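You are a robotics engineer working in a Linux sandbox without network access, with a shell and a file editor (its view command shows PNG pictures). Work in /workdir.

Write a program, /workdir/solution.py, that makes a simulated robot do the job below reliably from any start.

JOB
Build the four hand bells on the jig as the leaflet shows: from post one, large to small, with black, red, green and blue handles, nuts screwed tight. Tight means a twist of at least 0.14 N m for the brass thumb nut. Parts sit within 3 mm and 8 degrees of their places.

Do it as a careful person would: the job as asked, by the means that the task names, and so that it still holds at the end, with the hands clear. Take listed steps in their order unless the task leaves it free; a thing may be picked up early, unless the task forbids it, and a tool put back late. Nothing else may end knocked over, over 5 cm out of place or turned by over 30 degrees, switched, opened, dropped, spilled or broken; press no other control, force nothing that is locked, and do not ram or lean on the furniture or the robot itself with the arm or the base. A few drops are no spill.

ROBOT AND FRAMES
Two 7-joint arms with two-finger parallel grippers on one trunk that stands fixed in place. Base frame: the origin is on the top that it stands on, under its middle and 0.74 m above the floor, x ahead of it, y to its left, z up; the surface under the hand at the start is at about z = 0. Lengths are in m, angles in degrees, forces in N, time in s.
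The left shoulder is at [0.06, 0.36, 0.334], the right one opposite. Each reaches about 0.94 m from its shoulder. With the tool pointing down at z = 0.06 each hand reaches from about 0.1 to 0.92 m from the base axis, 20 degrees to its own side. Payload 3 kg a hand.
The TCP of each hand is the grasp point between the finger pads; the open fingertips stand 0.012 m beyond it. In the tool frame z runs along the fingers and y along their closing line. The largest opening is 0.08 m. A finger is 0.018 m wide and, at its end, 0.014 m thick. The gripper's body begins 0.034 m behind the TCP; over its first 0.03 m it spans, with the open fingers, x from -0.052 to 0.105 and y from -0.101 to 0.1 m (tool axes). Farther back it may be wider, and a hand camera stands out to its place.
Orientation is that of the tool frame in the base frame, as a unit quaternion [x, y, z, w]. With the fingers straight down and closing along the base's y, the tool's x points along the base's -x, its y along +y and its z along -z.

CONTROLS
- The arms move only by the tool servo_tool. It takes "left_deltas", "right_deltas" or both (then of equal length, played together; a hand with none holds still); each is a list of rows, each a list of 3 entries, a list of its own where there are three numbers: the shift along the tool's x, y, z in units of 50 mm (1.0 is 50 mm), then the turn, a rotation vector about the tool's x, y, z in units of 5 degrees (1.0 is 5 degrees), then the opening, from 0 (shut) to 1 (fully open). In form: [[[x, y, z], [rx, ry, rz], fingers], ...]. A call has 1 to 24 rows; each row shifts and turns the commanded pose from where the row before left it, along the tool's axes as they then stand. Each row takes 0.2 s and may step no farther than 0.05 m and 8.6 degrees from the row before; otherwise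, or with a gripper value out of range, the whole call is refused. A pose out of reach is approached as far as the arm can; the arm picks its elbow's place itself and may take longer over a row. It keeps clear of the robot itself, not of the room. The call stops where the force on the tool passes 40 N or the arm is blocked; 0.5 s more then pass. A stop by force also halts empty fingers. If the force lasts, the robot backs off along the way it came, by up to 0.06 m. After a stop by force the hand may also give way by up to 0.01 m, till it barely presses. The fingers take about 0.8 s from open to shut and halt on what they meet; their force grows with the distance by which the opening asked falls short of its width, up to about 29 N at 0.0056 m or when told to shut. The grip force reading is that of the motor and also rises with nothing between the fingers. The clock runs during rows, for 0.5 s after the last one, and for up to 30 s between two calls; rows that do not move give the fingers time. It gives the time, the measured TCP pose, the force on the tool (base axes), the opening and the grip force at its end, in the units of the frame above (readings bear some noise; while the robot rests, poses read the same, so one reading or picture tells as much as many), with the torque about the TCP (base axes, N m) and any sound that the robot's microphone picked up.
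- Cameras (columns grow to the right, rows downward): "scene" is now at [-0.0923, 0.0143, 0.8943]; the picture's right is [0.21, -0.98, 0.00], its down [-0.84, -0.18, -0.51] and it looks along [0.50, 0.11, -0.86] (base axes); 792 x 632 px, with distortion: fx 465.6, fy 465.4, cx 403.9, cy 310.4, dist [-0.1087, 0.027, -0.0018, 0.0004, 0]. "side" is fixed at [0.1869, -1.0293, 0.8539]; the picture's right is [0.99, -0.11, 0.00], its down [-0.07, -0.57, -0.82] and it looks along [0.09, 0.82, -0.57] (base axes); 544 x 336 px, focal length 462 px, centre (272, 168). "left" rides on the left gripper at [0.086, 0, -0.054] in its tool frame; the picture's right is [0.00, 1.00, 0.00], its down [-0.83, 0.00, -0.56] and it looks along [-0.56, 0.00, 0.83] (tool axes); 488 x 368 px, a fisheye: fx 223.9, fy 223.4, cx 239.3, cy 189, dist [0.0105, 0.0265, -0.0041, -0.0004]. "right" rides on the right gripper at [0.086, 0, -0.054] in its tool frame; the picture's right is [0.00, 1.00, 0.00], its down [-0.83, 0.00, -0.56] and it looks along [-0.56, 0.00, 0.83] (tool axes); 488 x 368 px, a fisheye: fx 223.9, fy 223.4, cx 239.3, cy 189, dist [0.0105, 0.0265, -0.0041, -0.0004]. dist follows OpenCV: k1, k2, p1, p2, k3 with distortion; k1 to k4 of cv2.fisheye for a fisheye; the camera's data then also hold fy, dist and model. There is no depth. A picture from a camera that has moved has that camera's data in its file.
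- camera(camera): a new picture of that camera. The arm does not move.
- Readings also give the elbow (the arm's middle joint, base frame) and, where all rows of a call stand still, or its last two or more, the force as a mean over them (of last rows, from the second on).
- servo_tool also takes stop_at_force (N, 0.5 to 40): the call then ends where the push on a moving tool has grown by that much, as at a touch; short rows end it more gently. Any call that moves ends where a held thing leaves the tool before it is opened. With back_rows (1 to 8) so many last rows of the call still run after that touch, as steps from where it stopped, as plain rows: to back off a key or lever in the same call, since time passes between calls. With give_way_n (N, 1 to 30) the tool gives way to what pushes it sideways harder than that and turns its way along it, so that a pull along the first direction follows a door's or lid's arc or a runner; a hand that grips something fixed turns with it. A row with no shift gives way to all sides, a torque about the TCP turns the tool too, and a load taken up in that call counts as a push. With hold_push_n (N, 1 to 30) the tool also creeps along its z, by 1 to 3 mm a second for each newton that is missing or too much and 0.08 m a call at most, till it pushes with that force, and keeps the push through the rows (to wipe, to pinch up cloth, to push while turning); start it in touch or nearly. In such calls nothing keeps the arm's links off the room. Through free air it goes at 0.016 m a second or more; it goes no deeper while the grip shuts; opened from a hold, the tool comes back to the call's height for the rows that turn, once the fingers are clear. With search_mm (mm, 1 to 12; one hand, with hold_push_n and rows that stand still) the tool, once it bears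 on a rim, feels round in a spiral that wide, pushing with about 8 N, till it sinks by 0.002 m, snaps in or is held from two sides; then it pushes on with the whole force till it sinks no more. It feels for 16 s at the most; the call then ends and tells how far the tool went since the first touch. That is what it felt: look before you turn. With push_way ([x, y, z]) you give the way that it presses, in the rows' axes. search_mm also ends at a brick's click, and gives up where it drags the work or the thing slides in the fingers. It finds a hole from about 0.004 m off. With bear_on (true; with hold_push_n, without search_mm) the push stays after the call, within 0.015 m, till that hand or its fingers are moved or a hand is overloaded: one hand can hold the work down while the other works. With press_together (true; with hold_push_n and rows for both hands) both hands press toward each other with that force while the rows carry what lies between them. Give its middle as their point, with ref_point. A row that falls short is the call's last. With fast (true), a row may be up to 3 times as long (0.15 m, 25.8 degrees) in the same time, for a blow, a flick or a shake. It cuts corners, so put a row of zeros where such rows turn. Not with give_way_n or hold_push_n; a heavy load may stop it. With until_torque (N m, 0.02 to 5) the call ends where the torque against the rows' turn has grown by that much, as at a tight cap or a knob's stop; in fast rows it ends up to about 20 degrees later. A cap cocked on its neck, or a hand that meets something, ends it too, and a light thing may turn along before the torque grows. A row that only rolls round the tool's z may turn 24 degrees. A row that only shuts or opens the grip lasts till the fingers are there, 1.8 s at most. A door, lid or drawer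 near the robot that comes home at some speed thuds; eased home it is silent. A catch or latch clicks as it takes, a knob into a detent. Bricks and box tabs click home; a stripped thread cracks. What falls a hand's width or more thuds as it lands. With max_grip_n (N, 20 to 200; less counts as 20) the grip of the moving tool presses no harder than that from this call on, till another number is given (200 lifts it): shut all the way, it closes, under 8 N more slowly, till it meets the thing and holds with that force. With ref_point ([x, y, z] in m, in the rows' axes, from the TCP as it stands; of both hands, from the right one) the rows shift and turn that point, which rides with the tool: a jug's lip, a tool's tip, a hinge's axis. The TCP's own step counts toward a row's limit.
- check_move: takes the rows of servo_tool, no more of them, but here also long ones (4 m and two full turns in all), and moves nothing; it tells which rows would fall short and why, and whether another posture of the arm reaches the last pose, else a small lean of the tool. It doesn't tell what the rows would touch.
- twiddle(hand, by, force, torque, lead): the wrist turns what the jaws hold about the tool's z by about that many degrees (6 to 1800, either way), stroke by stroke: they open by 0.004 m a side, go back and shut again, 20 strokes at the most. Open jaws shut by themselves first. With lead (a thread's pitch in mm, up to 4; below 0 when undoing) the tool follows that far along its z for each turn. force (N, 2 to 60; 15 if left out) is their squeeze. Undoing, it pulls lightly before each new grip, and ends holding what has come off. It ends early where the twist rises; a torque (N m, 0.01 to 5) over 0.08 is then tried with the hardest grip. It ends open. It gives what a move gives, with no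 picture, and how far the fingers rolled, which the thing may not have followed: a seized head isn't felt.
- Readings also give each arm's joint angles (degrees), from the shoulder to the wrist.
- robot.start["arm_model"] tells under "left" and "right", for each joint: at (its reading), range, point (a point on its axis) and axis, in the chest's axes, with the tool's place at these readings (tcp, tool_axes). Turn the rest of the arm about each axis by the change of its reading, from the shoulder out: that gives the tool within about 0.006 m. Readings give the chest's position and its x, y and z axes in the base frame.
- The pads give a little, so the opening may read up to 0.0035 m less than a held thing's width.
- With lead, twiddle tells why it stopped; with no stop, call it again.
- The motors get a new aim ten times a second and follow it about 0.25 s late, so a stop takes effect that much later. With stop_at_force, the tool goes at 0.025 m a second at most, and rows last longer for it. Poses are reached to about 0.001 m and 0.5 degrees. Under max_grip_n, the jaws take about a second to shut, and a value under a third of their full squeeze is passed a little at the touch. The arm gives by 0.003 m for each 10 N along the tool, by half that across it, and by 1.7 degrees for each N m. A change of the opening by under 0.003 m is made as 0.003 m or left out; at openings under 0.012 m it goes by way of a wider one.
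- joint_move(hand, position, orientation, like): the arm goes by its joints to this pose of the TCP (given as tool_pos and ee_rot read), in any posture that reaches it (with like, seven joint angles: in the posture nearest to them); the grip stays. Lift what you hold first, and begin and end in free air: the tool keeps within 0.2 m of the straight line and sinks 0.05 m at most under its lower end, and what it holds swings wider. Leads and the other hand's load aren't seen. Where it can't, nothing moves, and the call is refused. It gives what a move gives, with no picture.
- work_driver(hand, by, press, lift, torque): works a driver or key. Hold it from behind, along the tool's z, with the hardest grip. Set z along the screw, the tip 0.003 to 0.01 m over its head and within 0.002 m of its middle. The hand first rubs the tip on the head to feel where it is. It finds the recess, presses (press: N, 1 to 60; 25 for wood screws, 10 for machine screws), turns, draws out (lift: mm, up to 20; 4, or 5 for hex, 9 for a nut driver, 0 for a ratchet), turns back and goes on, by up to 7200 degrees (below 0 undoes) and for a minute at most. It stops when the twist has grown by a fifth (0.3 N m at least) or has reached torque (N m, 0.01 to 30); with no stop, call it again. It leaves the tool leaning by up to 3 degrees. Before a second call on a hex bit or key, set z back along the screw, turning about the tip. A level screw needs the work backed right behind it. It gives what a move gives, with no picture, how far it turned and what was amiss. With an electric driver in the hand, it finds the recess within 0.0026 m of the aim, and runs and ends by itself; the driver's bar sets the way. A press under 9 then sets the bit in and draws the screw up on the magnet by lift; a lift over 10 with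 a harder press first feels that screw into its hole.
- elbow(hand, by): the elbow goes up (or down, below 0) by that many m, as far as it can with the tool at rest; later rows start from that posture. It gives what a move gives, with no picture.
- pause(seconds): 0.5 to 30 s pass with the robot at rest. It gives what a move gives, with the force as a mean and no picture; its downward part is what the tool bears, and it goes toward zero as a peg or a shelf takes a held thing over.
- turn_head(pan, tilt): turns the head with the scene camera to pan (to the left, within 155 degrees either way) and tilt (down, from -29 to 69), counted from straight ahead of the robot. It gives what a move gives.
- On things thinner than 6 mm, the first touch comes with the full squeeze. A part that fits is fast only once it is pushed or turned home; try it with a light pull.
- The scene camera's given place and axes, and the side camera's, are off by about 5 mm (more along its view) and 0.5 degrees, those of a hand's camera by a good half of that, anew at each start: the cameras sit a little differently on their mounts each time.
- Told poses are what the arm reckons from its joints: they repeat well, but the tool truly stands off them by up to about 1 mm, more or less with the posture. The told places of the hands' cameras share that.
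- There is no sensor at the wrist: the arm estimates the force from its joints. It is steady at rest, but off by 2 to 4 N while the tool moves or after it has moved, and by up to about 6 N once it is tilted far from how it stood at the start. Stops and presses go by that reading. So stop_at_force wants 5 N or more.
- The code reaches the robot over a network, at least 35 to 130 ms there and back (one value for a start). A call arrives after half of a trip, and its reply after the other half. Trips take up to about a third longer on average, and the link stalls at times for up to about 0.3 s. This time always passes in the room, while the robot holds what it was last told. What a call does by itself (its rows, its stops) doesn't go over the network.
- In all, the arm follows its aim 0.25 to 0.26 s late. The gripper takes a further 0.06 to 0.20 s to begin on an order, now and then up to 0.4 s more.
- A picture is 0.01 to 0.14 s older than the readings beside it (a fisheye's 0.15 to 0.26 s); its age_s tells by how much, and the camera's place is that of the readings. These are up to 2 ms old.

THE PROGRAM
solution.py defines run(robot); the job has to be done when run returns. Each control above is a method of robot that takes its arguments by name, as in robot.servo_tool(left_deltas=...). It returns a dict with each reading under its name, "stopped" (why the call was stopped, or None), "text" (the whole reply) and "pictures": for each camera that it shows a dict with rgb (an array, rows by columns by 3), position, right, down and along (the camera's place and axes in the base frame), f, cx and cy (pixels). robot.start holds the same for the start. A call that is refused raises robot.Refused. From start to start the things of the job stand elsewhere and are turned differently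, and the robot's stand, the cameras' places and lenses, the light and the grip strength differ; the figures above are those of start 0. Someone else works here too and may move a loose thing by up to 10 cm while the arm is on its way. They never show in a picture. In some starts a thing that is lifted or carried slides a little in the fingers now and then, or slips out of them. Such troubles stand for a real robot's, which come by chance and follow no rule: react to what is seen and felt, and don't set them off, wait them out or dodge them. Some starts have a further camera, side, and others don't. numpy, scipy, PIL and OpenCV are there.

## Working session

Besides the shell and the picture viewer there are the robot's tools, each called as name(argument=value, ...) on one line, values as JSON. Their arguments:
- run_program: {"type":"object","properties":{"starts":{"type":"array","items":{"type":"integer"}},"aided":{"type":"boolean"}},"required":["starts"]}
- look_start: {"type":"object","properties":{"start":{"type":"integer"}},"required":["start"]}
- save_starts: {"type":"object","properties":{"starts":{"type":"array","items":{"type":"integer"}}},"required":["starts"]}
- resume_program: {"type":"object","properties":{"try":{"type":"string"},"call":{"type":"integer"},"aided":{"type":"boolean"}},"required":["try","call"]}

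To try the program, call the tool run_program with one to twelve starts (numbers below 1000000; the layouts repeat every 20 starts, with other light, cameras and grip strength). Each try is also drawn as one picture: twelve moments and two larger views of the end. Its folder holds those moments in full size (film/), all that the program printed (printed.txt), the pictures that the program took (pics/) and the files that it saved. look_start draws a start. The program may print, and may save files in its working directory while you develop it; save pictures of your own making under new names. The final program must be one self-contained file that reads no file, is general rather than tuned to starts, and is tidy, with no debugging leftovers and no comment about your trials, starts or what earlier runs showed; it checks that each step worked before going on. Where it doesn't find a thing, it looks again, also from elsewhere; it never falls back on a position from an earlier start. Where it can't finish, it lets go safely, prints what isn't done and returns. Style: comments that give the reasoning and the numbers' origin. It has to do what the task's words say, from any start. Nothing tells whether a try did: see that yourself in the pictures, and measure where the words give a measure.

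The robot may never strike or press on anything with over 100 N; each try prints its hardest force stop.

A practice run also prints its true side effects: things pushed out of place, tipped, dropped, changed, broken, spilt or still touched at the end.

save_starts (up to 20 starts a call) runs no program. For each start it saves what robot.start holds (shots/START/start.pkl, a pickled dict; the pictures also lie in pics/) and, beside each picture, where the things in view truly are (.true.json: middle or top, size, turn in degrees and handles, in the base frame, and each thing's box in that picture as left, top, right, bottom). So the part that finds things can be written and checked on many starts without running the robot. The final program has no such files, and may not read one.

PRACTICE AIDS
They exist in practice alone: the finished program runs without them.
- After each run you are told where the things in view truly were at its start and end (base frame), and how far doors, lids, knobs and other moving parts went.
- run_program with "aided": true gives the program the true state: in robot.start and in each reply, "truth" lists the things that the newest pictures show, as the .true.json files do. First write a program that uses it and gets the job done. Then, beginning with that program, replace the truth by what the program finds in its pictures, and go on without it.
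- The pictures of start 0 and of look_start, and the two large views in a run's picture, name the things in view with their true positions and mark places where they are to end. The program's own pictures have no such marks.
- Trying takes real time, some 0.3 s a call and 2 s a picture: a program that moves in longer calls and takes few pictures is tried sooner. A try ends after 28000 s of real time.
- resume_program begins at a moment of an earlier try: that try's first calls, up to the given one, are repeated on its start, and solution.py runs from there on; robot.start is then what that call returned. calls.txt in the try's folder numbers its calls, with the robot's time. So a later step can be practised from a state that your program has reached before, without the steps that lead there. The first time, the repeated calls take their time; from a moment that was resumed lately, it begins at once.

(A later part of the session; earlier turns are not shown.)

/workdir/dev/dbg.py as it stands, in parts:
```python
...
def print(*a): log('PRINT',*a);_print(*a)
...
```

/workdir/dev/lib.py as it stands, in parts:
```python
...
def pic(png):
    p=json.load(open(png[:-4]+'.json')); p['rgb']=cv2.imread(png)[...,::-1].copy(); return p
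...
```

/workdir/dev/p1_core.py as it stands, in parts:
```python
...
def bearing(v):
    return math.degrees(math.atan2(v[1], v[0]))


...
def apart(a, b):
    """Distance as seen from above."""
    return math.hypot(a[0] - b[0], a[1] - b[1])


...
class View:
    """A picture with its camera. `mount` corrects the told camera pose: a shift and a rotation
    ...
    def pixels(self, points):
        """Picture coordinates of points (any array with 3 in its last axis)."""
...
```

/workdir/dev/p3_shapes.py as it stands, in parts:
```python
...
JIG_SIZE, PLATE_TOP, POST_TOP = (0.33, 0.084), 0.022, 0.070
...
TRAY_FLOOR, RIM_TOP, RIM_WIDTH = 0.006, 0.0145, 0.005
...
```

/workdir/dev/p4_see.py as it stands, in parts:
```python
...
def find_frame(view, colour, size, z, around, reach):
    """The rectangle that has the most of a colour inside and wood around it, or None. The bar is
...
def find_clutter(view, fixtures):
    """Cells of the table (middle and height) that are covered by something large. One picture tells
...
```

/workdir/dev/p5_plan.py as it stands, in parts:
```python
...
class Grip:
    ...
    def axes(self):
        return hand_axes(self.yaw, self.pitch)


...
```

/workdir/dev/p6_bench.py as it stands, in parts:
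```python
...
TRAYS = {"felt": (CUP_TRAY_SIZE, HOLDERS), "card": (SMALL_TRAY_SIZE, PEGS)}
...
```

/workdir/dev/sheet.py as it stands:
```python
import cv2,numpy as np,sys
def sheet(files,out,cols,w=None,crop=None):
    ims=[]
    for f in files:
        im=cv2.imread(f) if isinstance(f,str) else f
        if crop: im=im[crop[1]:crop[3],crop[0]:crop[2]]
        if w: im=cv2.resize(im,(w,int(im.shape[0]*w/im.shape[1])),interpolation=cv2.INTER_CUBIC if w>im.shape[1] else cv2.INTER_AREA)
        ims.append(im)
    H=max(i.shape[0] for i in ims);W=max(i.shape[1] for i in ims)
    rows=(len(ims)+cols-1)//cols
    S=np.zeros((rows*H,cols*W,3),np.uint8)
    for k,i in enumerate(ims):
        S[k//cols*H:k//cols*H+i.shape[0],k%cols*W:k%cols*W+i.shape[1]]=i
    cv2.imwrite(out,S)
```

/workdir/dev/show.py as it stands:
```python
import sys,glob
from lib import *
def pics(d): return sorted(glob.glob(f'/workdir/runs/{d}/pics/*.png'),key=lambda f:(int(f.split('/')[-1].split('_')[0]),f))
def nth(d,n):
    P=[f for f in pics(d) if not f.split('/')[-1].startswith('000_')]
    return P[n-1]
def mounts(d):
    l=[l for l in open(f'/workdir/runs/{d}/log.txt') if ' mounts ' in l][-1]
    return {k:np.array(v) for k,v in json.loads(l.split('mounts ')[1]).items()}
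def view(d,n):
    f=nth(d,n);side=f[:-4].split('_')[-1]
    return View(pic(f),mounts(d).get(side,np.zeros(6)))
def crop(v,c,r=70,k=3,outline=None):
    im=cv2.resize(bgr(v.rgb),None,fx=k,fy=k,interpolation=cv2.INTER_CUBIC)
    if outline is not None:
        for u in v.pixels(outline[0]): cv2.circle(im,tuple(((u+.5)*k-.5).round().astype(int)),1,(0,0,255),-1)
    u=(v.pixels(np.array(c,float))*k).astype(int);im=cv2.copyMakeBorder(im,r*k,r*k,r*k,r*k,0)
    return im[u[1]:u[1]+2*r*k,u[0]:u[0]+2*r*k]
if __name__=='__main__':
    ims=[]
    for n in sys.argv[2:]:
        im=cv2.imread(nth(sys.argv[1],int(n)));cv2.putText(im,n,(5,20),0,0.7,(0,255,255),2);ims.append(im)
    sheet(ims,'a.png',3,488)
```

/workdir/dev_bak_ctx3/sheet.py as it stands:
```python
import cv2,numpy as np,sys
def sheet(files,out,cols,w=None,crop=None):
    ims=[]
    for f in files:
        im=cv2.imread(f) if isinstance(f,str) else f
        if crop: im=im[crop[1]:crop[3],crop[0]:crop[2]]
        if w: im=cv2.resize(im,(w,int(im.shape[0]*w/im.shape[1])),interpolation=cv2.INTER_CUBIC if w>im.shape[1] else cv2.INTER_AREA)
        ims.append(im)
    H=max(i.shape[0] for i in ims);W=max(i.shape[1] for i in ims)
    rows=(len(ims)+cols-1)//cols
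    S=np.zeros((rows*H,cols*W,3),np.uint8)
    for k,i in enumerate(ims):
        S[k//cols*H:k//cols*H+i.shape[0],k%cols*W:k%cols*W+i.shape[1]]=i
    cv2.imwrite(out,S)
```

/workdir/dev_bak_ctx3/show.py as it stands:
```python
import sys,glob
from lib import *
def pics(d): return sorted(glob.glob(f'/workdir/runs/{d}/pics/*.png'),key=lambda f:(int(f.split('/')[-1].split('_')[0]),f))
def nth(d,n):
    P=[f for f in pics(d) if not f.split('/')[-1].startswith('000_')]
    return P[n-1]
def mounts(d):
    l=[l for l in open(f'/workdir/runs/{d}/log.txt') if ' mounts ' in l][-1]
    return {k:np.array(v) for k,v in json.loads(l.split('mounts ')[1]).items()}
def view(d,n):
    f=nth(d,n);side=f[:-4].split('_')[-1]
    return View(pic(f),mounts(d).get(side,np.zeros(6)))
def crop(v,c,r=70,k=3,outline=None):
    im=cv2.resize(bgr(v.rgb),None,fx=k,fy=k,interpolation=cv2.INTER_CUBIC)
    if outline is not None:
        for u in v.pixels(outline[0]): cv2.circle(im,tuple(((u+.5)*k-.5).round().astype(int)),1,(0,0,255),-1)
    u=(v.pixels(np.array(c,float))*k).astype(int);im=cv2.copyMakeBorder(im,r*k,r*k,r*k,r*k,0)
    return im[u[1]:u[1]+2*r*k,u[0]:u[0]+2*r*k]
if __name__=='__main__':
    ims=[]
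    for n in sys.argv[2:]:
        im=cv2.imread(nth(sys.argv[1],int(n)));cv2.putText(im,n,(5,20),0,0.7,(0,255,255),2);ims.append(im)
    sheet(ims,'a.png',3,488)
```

View /workdir/dev/a.png

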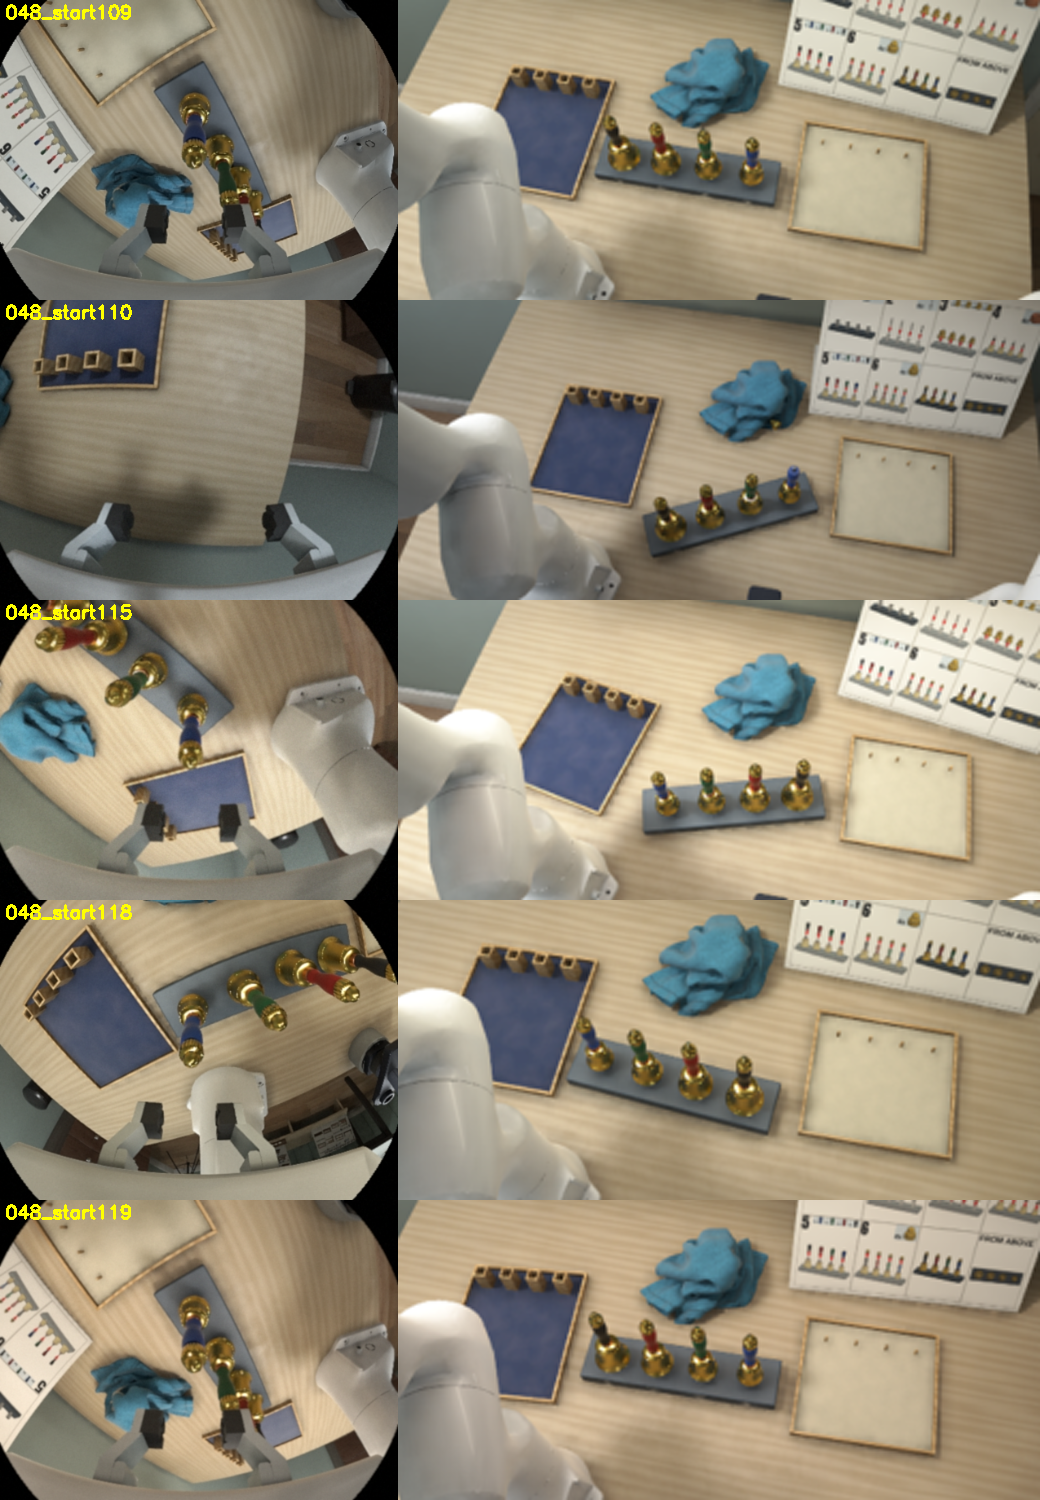

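```bash
cd /workdir/runs/048_start110; cat printed.txt; ls pics | head -8; ls pics/*.png | wc -l; grep -n camera calls.txt | awk -F'[: ]' '{printf "%d:%s(%s) ", NR, $2, $3}'; echo; cat pics/$(ls pics | grep json | sed -n 30p) | head -c 900
```

```text
Setback: the green handle does not go in place
Setback: the green handle does not go in place
Setback: the nut does not show on post 3
Setback: the nut does not go in place
Setback: no nut is to be seen within reach
Setback: no nut is to be seen within reach
Not done: bell 4 lacks: nut
000_left.json
000_left.png
000_right.json
000_right.png
000_scene.json
000_scene.png
000_side.json
000_side.png
219
1:14(23.7) 2:18(31.4) 3:22(35.3) 4:26(41.6) 5:30(45.9) 6:39(64.8) 7:43(68.6) 8:47(74.8) 9:51(79.0) 10:55(91.3) 11:59(100.1) 12:70(123.4) 13:74(129.0) 14:78(137.8) 15:86(150.1) 16:93(160.3) 17:97(166.0) 18:101(170.4) 19:105(180.0) 20:113(192.8) 21:121(204.7) 22:125(209.8) 23:129(213.9) 24:133(225.4) 25:142(239.0) 26:150(250.0) 27:154(256.8) 28:158(262.4) 29:162(270.4) 30:171(284.3) 31:178(294.7) 32:182(300.4) 33:186(304.5) 34:190(313.4) 35:198(325.5) 36:206(334.6) 37:210(339.5) 38:214(343.8) 39:218(352.1) 40:226(365.4) 41:235(375.4) 42:239(380.1) 43:243(384.3) 44:247(395.3) 45:256(409.9) 46:265(420.6) 47:269(427.5) 48:273(432.4) 49:285(457.4) 50:294(472.2) 51:303(482.1) 52:307(486.9) 53:311(491.0) 54:315(507.5) 55:323(521.2) 56:332(531.8) 57:336(537.9) 58:340(542.0) 59:354(580.1) 60:364(596.1) 61:372(606.1) 62:383(624.2) 63:387(628.3) 64:400(663.6) 65:409(679.5) 66:418(689.0) 67:429(708.5) 68:433(712.8) 69:437(731.2) 70:451(766.1) 71:455(771.0) 72:459(781.4) 73:463(789.4) 74:467(798.3) 75:471(806.6) 76:479(819.7) 77:487(829.5) 78:491(834.0) 79:495(838.9) 80:499(862.1) 81:508(877.4) 82:517(889.0) 83:522(895.5) 84:526(900.6) 85:530(909.1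) 86:534(914.9) 87:538(923.2) 88:542(932.8) 89:551(948.6) 90:560(957.9) 91:564(963.6) 92:568(968.0) 93:572(978.7) 94:580(992.1) 95:640(1062.4) 96:700(1133.0) 97:721(1158.1) 98:725(1162.6) 99:729(1166.7) 100:733(1177.6) 101:737(1183.4) 102:741(1192.1) 103:745(1202.5) 104:753(1223.0) 105:765(1235.8) 106:769(1243.2) 107:773(1247.5) 108:777(1267.6) 109:786(1282.4) 110:793(1291.2) 111:797(1298.3) 112:808(1478.1) 113:812(1482.2) 114:816(1494.3) 115:829(1519.4) 116:833(1529.0) 117:858(1586.2) 118:862(1590.6) 119:866(1605.4) 120:879(1631.0) 121:883(1640.1) 122:909(1706.5) 123:913(1710.7) 124:917(1727.0) 125:925(1739.2) 126:937(1752.5) 127:941(1759.1) 128:952(1960.9) 129:956(1965.0) 130:960(1977.2) 131:973(2002.5) 132:977(2011.1) 133:1002(2074.0) 134:1006(2078.2) 135:1010(2088.9) 136:1018(2101.4) 137:1028(2112.6) 138:1032(2117.3) 139:1036(2124.7) 140:1040(2131.5) 141:1044(2135.6) 142:1048(2145.1) 143:1052(2151.9) 144:1056(2160.5) 145:1075(2215.4) 146:1079(2219.5) 147:1083(2228.0) 148:1091(2243.3) 149:1148(2313.2) 150:1157(2322.8) 151:1161(2328.5) 152:1173(2591.4) 153:1177(2595.6) 154:1181(2601.8) 155:1185(2606.4) 156:1189(2611.0) 157:1193(2615.7) 158:1197(2621.0) 159:1201(2625.7) 160:1206(2632.6) 161:1210(2637.4) 162:1214(2643.3) 163:1218(2648.1) 164:1233(2678.9) 165:1237(2686.7) 166:1241(2695.8) 167:1253(2720.0) 168:1257(2725.1) 169:1262(2733.1) 170:1275(2760.4) 171:1279(2766.0) 172:1283(2771.0) 173:1287(2775.6) 174:1292(2784.8) 175:1296(2789.6) 176:1300(2795.5) 177:1304(2801.1) 178:1308(2806.1) 179:1312(2810.9) 180:1316(2817.0) 181:1320(2824.4) 182:1324(2830.6) 183:1328(2838.9) 184:1337(2859.6) 185:1341(2863.8) 186:1345(2869.9) 187:1349(2874.7) 188:1353(2879.2) 189:1357(2883.8) 190:1361(2890.4) 191:1365(2894.9) 192:1370(2901.5) 193:1374(2906.3) 194:1378(2912.1) 195:1382(2916.5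) 196:1397(2948.6) 197:1401(2956.3) 198:1405(2965.3) 199:1417(2990.9) 200:1421(2995.1) 201:1426(3002.4) 202:1433(3016.0) 203:1439(3024.9) 204:1443(3034.7) 205:1456(3062.7) 206:1460(3067.3) 207:1464(3072.5) 208:1468(3076.9) 209:1473(3083.2) 210:1477(3088.0) 211:1481(3093.8) 212:1485(3099.0) 213:1489(3104.2) 214:1493(3108.8) 215:1497(3114.0) 
{"position": [0.1681, 0.2185, 0.2689], "right": [0.9799, 0.1992, -0.0], "down": [0.1987, -0.9772, 0.0741], "along": [0.0147, -0.0727, -0.9972], "f": 223.9, "cx": 239.3, "cy": 189.0, "fy": 223.4, "dist": [0.0105, 0.0265, -0.0041, -0.0004], "model": "fisheye", "age_s": 0.18}
```

```bash
cd /workdir/dev; cat > z.py <<'P'
import sys
from show import *
# usage: z.py run x y z r n...  crops round a point
d=sys.argv[1];c=np.array(list(map(float,sys.argv[2:5])));r=int(sys.argv[5])
ims=[]
for n in sys.argv[6:]:
    f=nth(d,int(n));v=View(pic(f))
    im=crop(v,c,r,max(1,180//r));cv2.putText(im,n+f[-9:-4],(5,20),0,0.7,(0,255,255),2);ims.append(im)
sheet(ims,'a.png',4,360)
P
python z.py 048_start110 0.242 0.054 0.11 60 19 20 21 40 41 65 66 94 95 96 103 104 105 136 137 138 148 149 150 151
```

```text
(no output)
```

View /workdir/dev/a.png

```text
read_image /workdir/dev/a.png failed: ret.returncode=1, ret.stderr=b'convert: the picture is 1440x29450 pixels; each side may be at most 4096\n'
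```

```bash
cd /workdir/dev; grep -n "def sheet" -A8 lib.py; python - <<'P'
from show import *
for n in (19,20,21,94,95,96,136,137,138): print(n,nth('048_start110',n))
P
```

```text
19 /workdir/runs/048_start110/pics/131_left.png
20 /workdir/runs/048_start110/pics/140_left.png
21 /workdir/runs/048_start110/pics/149_left.png
94 /workdir/runs/048_start110/pics/637_right.png
95 /workdir/runs/048_start110/pics/698_right.png
96 /workdir/runs/048_start110/pics/759_right.png
136 /workdir/runs/048_start110/pics/1088_right.png
137 /workdir/runs/048_start110/pics/1098_right.png
138 /workdir/runs/048_start110/pics/1102_right.png
```

```bash
cd /workdir/dev; cat > z.py <<'P'
import sys
from show import *
# usage: z.py run x y z r n...  crops round a point
d=sys.argv[1];c=np.array(list(map(float,sys.argv[2:5])));r=int(sys.argv[5])
ims=[]
for n in sys.argv[6:]:
    f=nth(d,int(n));v=View(pic(f))
    u=v.pixels(c)
    if not(0<u[0]<488 and 0<u[1]<368): print(n,'out');continue
    im=cv2.resize(crop(v,c,r,max(1,180//r)),(360,360));cv2.putText(im,n+f[-9:-4],(5,20),0,0.7,(0,255,255),2);ims.append(im)
while len(ims)%4: ims.append(ims[0]*0)
cv2.imwrite('a.png',np.vstack([np.hstack(ims[i:i+4]) for i in range(0,len(ims),4)]))
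P
python - <<'P'
from show import *
d='048_start110'
for n in range(14,153):
    f=nth(d,n);v=View(pic(f))
    if apart(v.eye,[0.242,0.054])<0.13 and v.eye[2]<0.33: print(n,f[-13:-4],v.eye.round(3),round(bearing(-v.axes[1])),end=' | ')
P
```

```text
20 /140_left [0.19 0.17 0.25] 116 | 25 /173_left [0.31 0.05 0.23] -4 | 26 /181_left [0.33 0.05 0.26] -4 | 30 /205_left [ 0.22 -0.04  0.23] -154 | 31 /212_left [ 0.2  -0.05  0.26] -154 | 40 /264_left [0.22 0.13 0.29] -150 | 41 /274_left [0.24 0.14 0.3 ] -150 | 45 /296_left [0.3  0.02 0.22] -30 | 46 /306_left [ 0.34 -0.    0.23] -30 | 50 337_right [ 0.25 -0.06  0.24] -120 | 60 /411_left [0.17 0.15 0.25] 150 | 61 /420_left [0.16 0.15 0.28] 150 | 65 /459_left [0.26 0.1  0.25] 75 | 66 /468_left [0.26 0.11 0.28] 75 | 74 520_right [ 0.26 -0.07  0.16] 133 | 76 532_right [ 0.23 -0.02  0.25] 180 | 77 540_right [ 0.22 -0.02  0.28] 180 | 89 607_right [0.18 0.07 0.26] -120 | 90 616_right [0.17 0.05 0.26] -120 | 94 637_right [0.23 0.01 0.28] -105 | 95 698_right [0.2  0.08 0.28] 150 | 96 759_right [0.2  0.03 0.28] -150 | 97 781_right [0.19 0.03 0.28] -150 | 111 859_right [0.15 0.11 0.28] -105 | 125 992_right [0.28 0.14 0.21] 15 | 126 004_right [0.32 0.15 0.26] 15 | 127 008_right [0.19 0.04 0.28] -105 | 136 088_right [0.22 0.05 0.27] -165 | 137 098_right [0.23 0.05 0.32] -165 | 138 102_right [0.18 0.02 0.31] -154 | 139 106_right [0.31 0.09 0.31] 26 | 148 162_right [0.28 0.08 0.25] 30 | 149 220_right [0.2  0.05 0.25] 180 | 150 229_right [0.19 0.05 0.3 ] 180 | 151 233_right [ 0.26 -0.03  0.28] -75 | 
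```

```bash
cd /workdir/dev; python z.py 048_start110 0.242 0.054 0.12 60 26 46 66 94 95 96 97 136 137 138 139 148 149 150 151 111
```

```text
(no output)
```

View /workdir/dev/a.png

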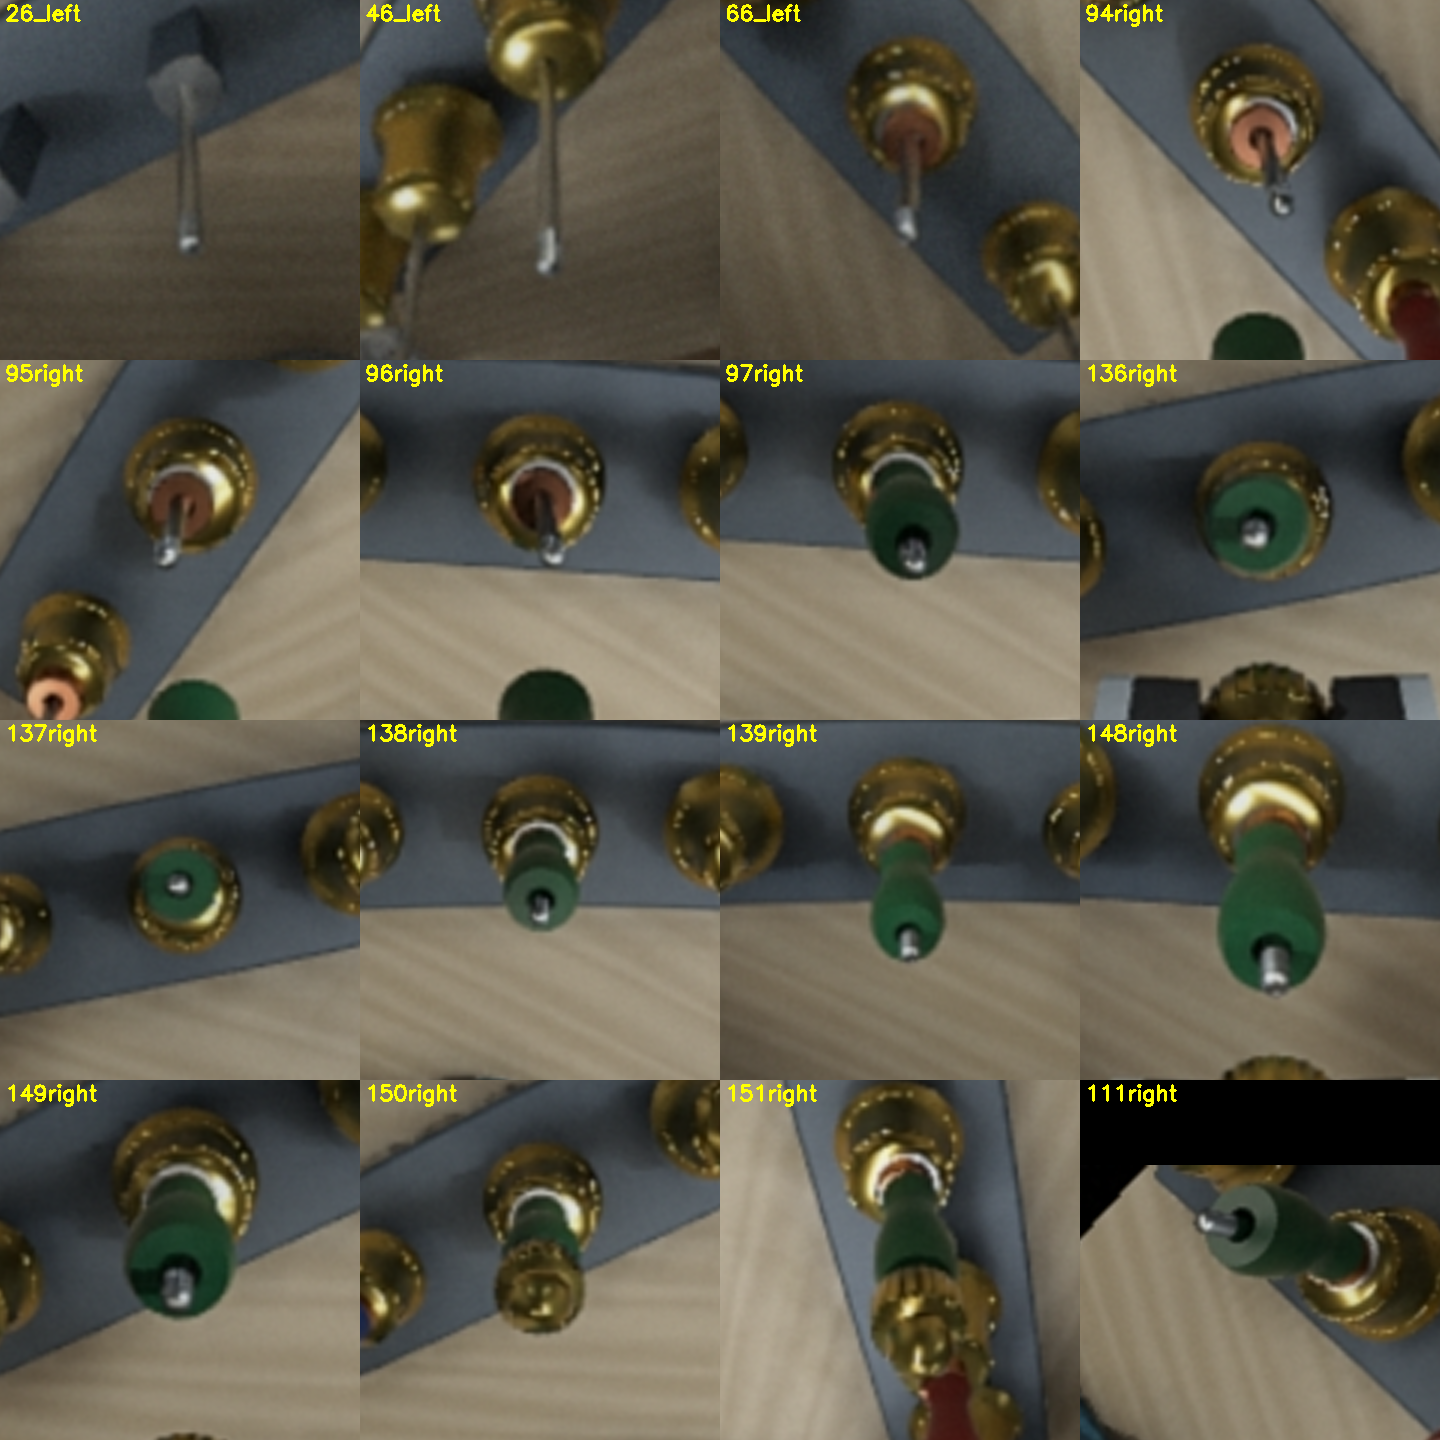

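```bash
cd /workdir/dev; cat > z2.py <<'P'
import sys
from show import *
d='048_start110'
P=[(0.173,0.194),(0.208,0.124),(0.242,0.054),(0.276,-0.016)]
items=[(45,2),(46,2),(65,2),(66,2),(74,2),(76,2),(77,2),(89,2),(90,2),(94,2),(95,2),(96,2),(76,3),(77,3),(89,1),(61,1)]
ims=[]
for n,i in items:
    f=nth(d,int(n));v=View(pic(f));c=np.array([*P[i],0.075])
    u=v.pixels(c)
    if not(0<u[0]<488 and 0<u[1]<368): print(n,'out');continue
    im=cv2.resize(crop(v,c,40,4),(360,360));cv2.putText(im,f"{n} post{i+1}",(5,20),0,0.7,(0,255,255),2);ims.append(im)
while len(ims)%4: ims.append(ims[0]*0)
cv2.imwrite('a.png',np.vstack([np.hstack(ims[i:i+4]) for i in range(0,len(ims),4)]))
P
python z2.py
```

```text
74 out
```

View /workdir/dev/a.png

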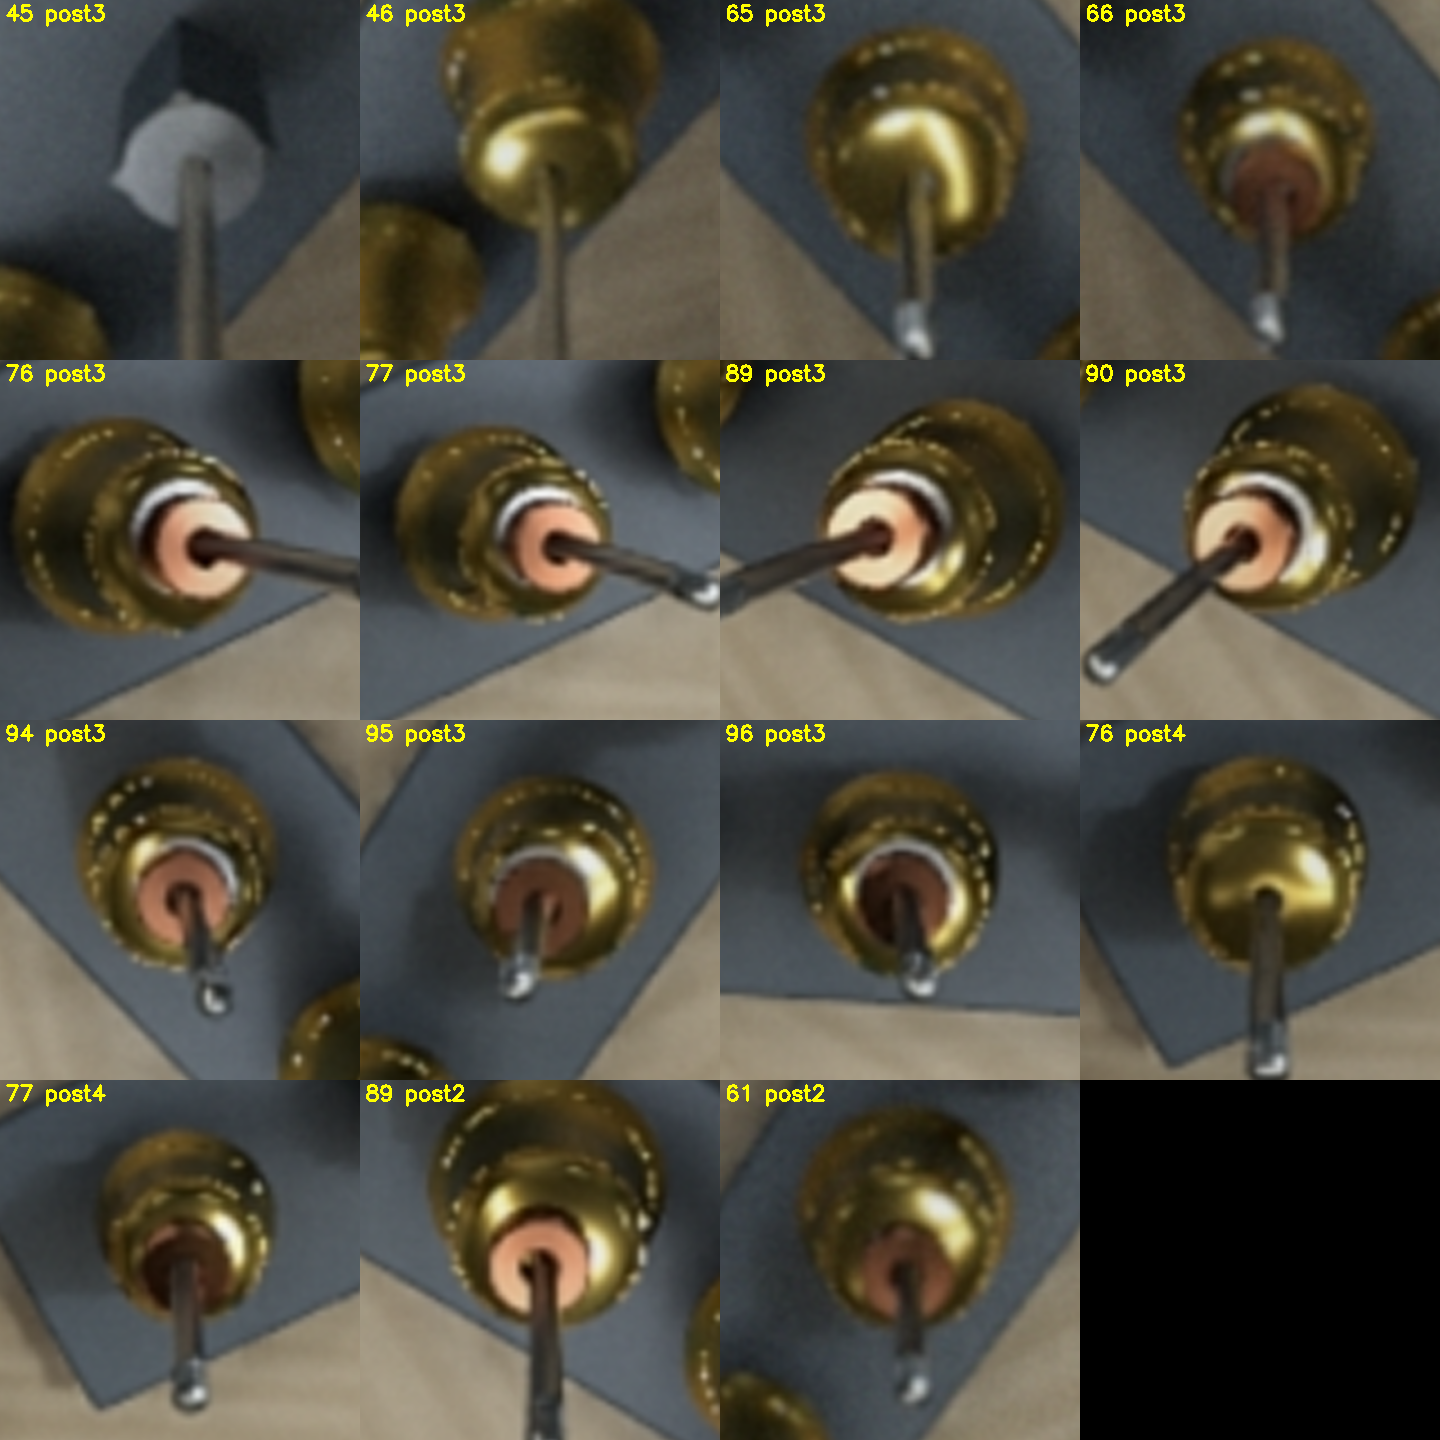

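```bash
cd /workdir/dev; python - <<'P'
from show import *
d='048_start110'
ims=[]
for n in (135,136,137,156,157,158,159,160,161):
    f=nth(d,n);v=View(pic(f));im=cv2.imread(f);cv2.putText(im,f"{n} {v.eye.round(2)}",(5,20),0,0.6,(0,255,255),2);ims.append(im)
cv2.imwrite('a.png',np.vstack([np.hstack(ims[i:i+3]) for i in range(0,9,3)]))
P
cd ../runs/047_start111; grep -n camera calls.txt | awk -F'[: ]' '{printf "%d:%s ", NR, $2}' | cut -c 500-1700
```

```text
76:459 77:467 78:476 79:480 80:484 81:490 82:496 83:500 84:510 85:514 86:518 87:522 88:526 89:530 90:538 91:546 92:550 93:554 94:558 95:567 96:575 97:580 98:584 99:588 100:596 101:611 102:615 103:619 104:623 105:631 106:639 107:643 108:647 109:651 110:659 111:694 112:698 113:702 114:706 115:710 116:715 117:720 118:724 119:741 120:745 121:749 122:753 123:757 124:767 125:771 126:775 127:779 128:783 129:793 130:797 131:801 132:805 133:809 134:826 135:830 136:834 137:838 138:842 139:859 140:863 141:867 142:871 143:875 144:892 145:896 146:900 147:904 148:908 149:925 150:929 151:933 152:937 153:941 154:958 155:962 156:966 157:970 158:974 159:991 160:995 161:999 162:1003 163:1007 164:1024 165:1028 166:1032 167:1036 168:1040 169:1057 170:1061 171:1065 172:1069 173:1073 174:1090 175:1094 176:1098 177:1102 178:1106 179:1123 180:1127 181:1131 182:1135 183:1139 184:1156 185:1160 186:1164 187:1174 188:1178 189:1182 190:1186 191:1190 192:1208 193:1212 194:1216 195:1220 196:1224 197:1228 198:1236 199:1245 200:1249 201:1253 202:1257 203:1267 204:1274 205:1278 206:1290 207:1294 208:1298 209:1307 210:1319 211:1323 212:1334 213:1338 214:1342 215:1350 216:1358 217:1362 218:1373 219:1377 220:1381 221:13
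```

View /workdir/dev/a.png

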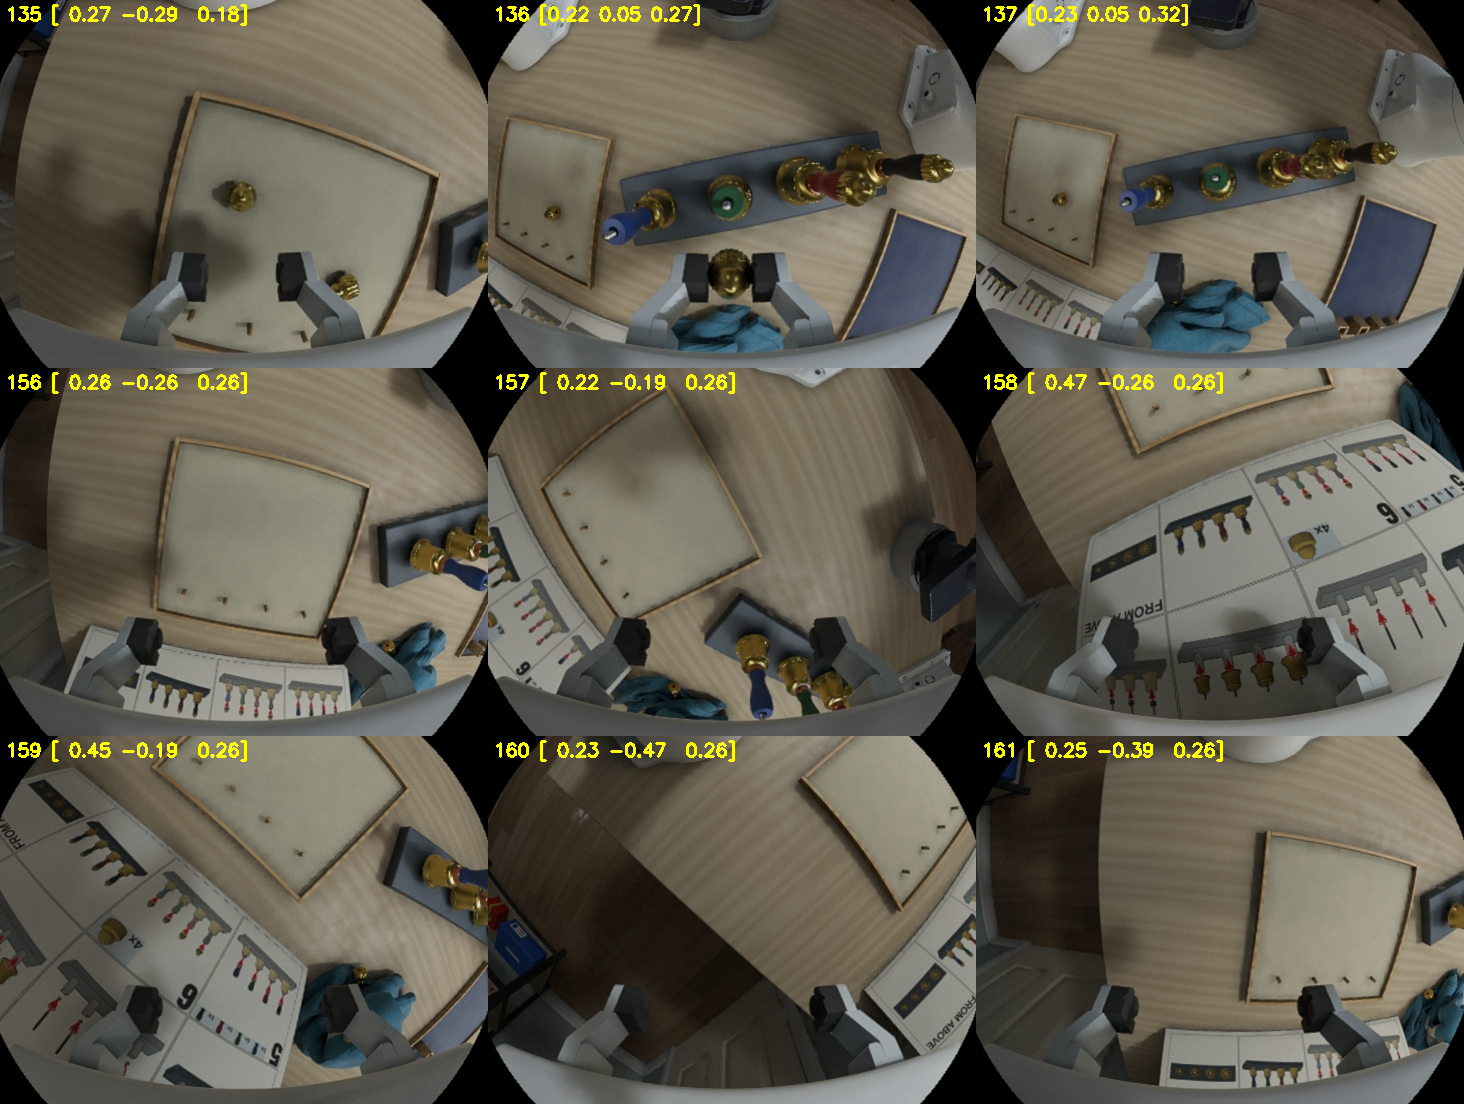

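```bash
cd /workdir/dev; cat > g.py <<'P'
import sys
from show import *
d=sys.argv[1];ims=[]
for n in map(int,sys.argv[2:]):
    f=nth(d,n);v=View(pic(f));im=cv2.imread(f);im=cv2.resize(im,(390,294));cv2.putText(im,f"{n} {v.eye.round(2)}",(5,20),0,0.6,(0,255,255),2);ims.append(im)
while len(ims)%4: ims.append(ims[0]*0)
cv2.imwrite('a.png',np.vstack([np.hstack(ims[i:i+4]) for i in range(0,len(ims),4)]))
P
python g.py 047_start111 94 95 96 97 110 113 116 121 126 131 136 141 151 171 181 189
```

```text
(no output)
```

View /workdir/dev/a.png

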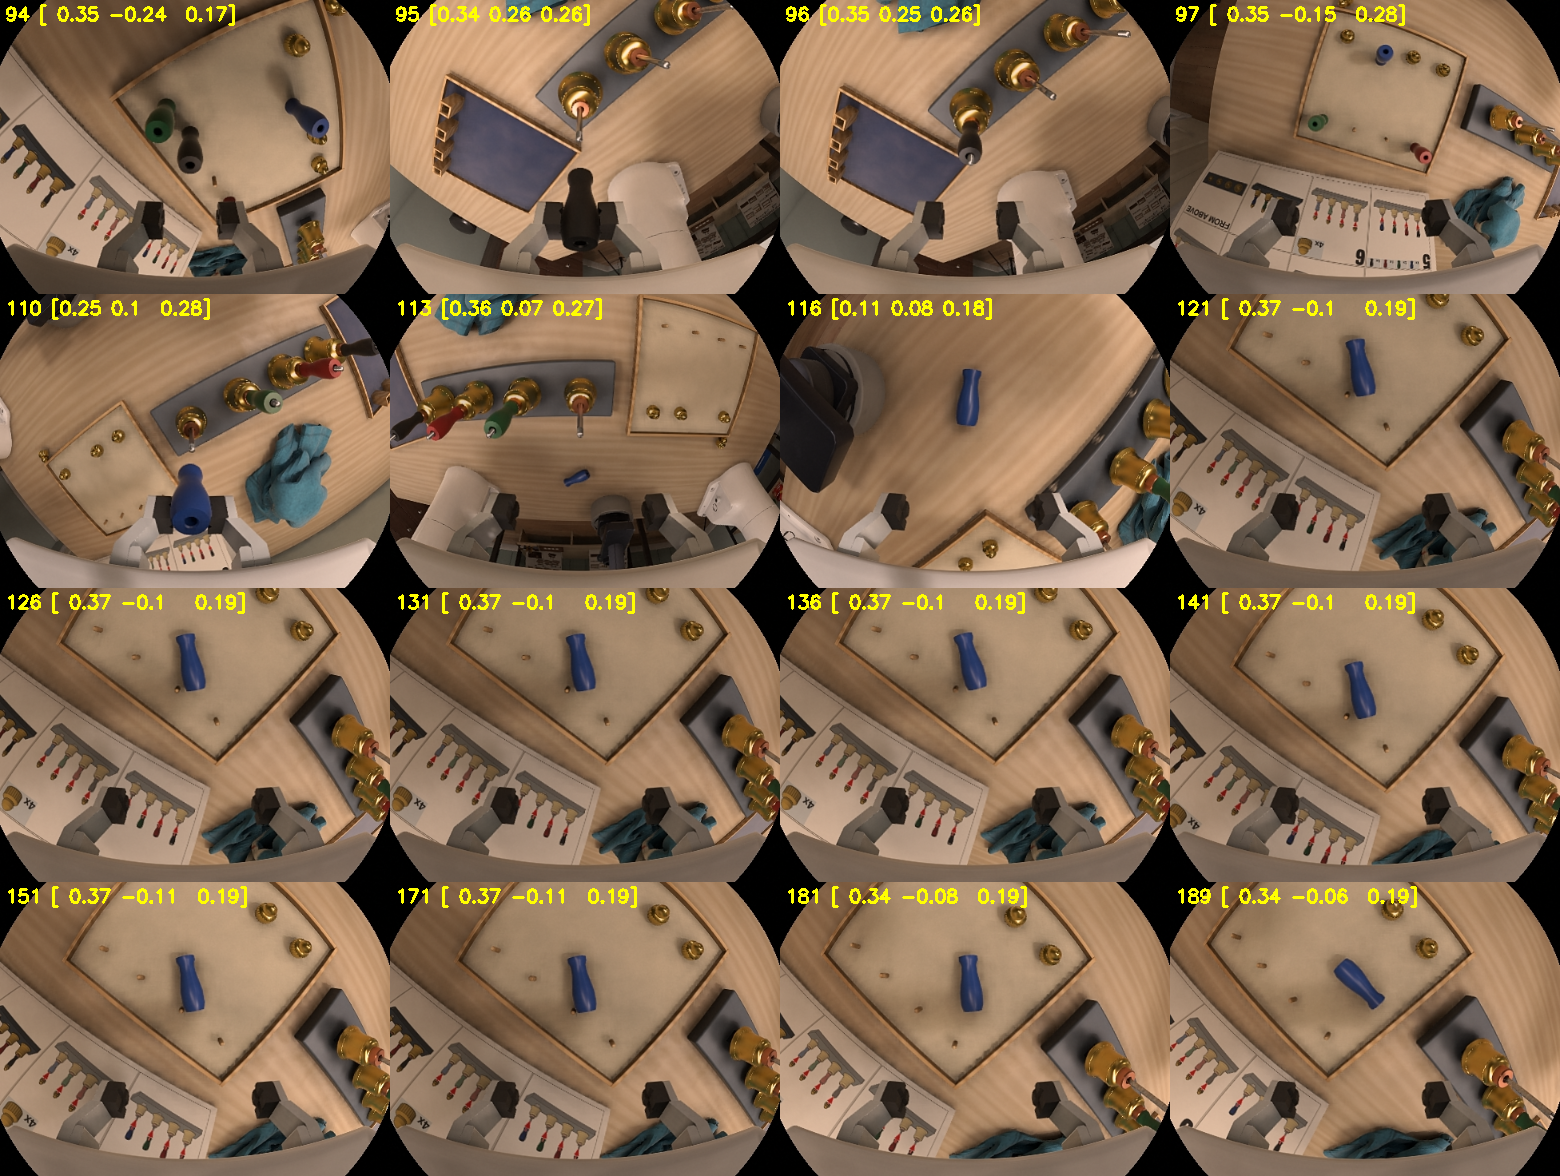

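```bash
cd /workdir/dev; python - <<'P'
from show import *
d='048_start110'
# rough triangulation from clicked pixels
obs={157:(674-488,689-368),159:(362,972-736),161:(1428-976,993-736)}
V={n:View(pic(nth(d,n))) for n in obs}
r=least_squares(lambda p:np.concatenate([V[n].pixels(p)-obs[n] for n in obs]),[0.42,0.03,0.01])
print(r.x,r.fun)
c=r.x
for n in range(152,216):
    v=View(pic(nth(d,n)))
    if apart(v.eye,c)<0.22: print(n,v.eye.round(2),v.pixels(c).round())
v=View(pic(nth(d,1)));mid=np.array([0.35,0.1,0])
jig=find_frame(v,'jig',JIG_SIZE,PLATE_TOP,mid,0.6)
trays={k:find_frame(v,k,s,TRAY_FLOOR,mid,0.6) for k,(s,_) in TRAYS.items()}
cl=find_clutter(v,[jig,*trays.values()])
print((cl[np.linalg.norm(cl[:,:2]-c[:2],axis=1)<0.05]*1000).round())
P
```

```text
[0.43 0.03 0.02] [ 0.63  0.13 -0.6  -0.47  0.54  0.69]
159 [ 0.45 -0.19  0.26] [361. 236.]
162 [ 0.28 -0.04  0.26] [208. 258.]
164 [0.44 0.03 0.18] [226. 103.]
165 [ 0.39 -0.03  0.16] [243. 154.]
166 [0.49 0.1  0.16] [235. 184.]
169 [0.43 0.01 0.26] [249. 139.]
172 [0.44 0.15 0.26] [163. 198.]
173 [0.48 0.22 0.26] [84. 96.]
191 [ 0.45 -0.19  0.26] [361. 234.]
194 [ 0.28 -0.04  0.26] [209. 257.]
196 [0.44 0.04 0.18] [226. 103.]
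197 [ 0.39 -0.03  0.16] [244. 153.]
198 [0.49 0.1  0.16] [235. 184.]
201 [0.44 0.01 0.26] [249. 139.]
202 [0.43 0.02 0.18] [238. 120.]
203 [ 0.38 -0.04  0.16] [245. 171.]
204 [0.49 0.08 0.16] [234. 167.]
207 [0.44 0.15 0.26] [163. 198.]
208 [0.48 0.22 0.26] [84. 96.]
[[460.  30.  15.]
 [480.  30.  39.]
 [440.  50.   3.]
 [460.  50.  35.]
 [440.  70.   4.]]
```

```bash
cd /workdir/dev; python z.py 048_start110 0.433 0.028 0.02 60 164 165 166 169 202 203 204 162;  python g.py 048_start110 162 163 164 165; python z.py 048_start110 0.433 0.028 0.02 60 164 165 166 169 202 203 204 162
```

```text
(no output)
```

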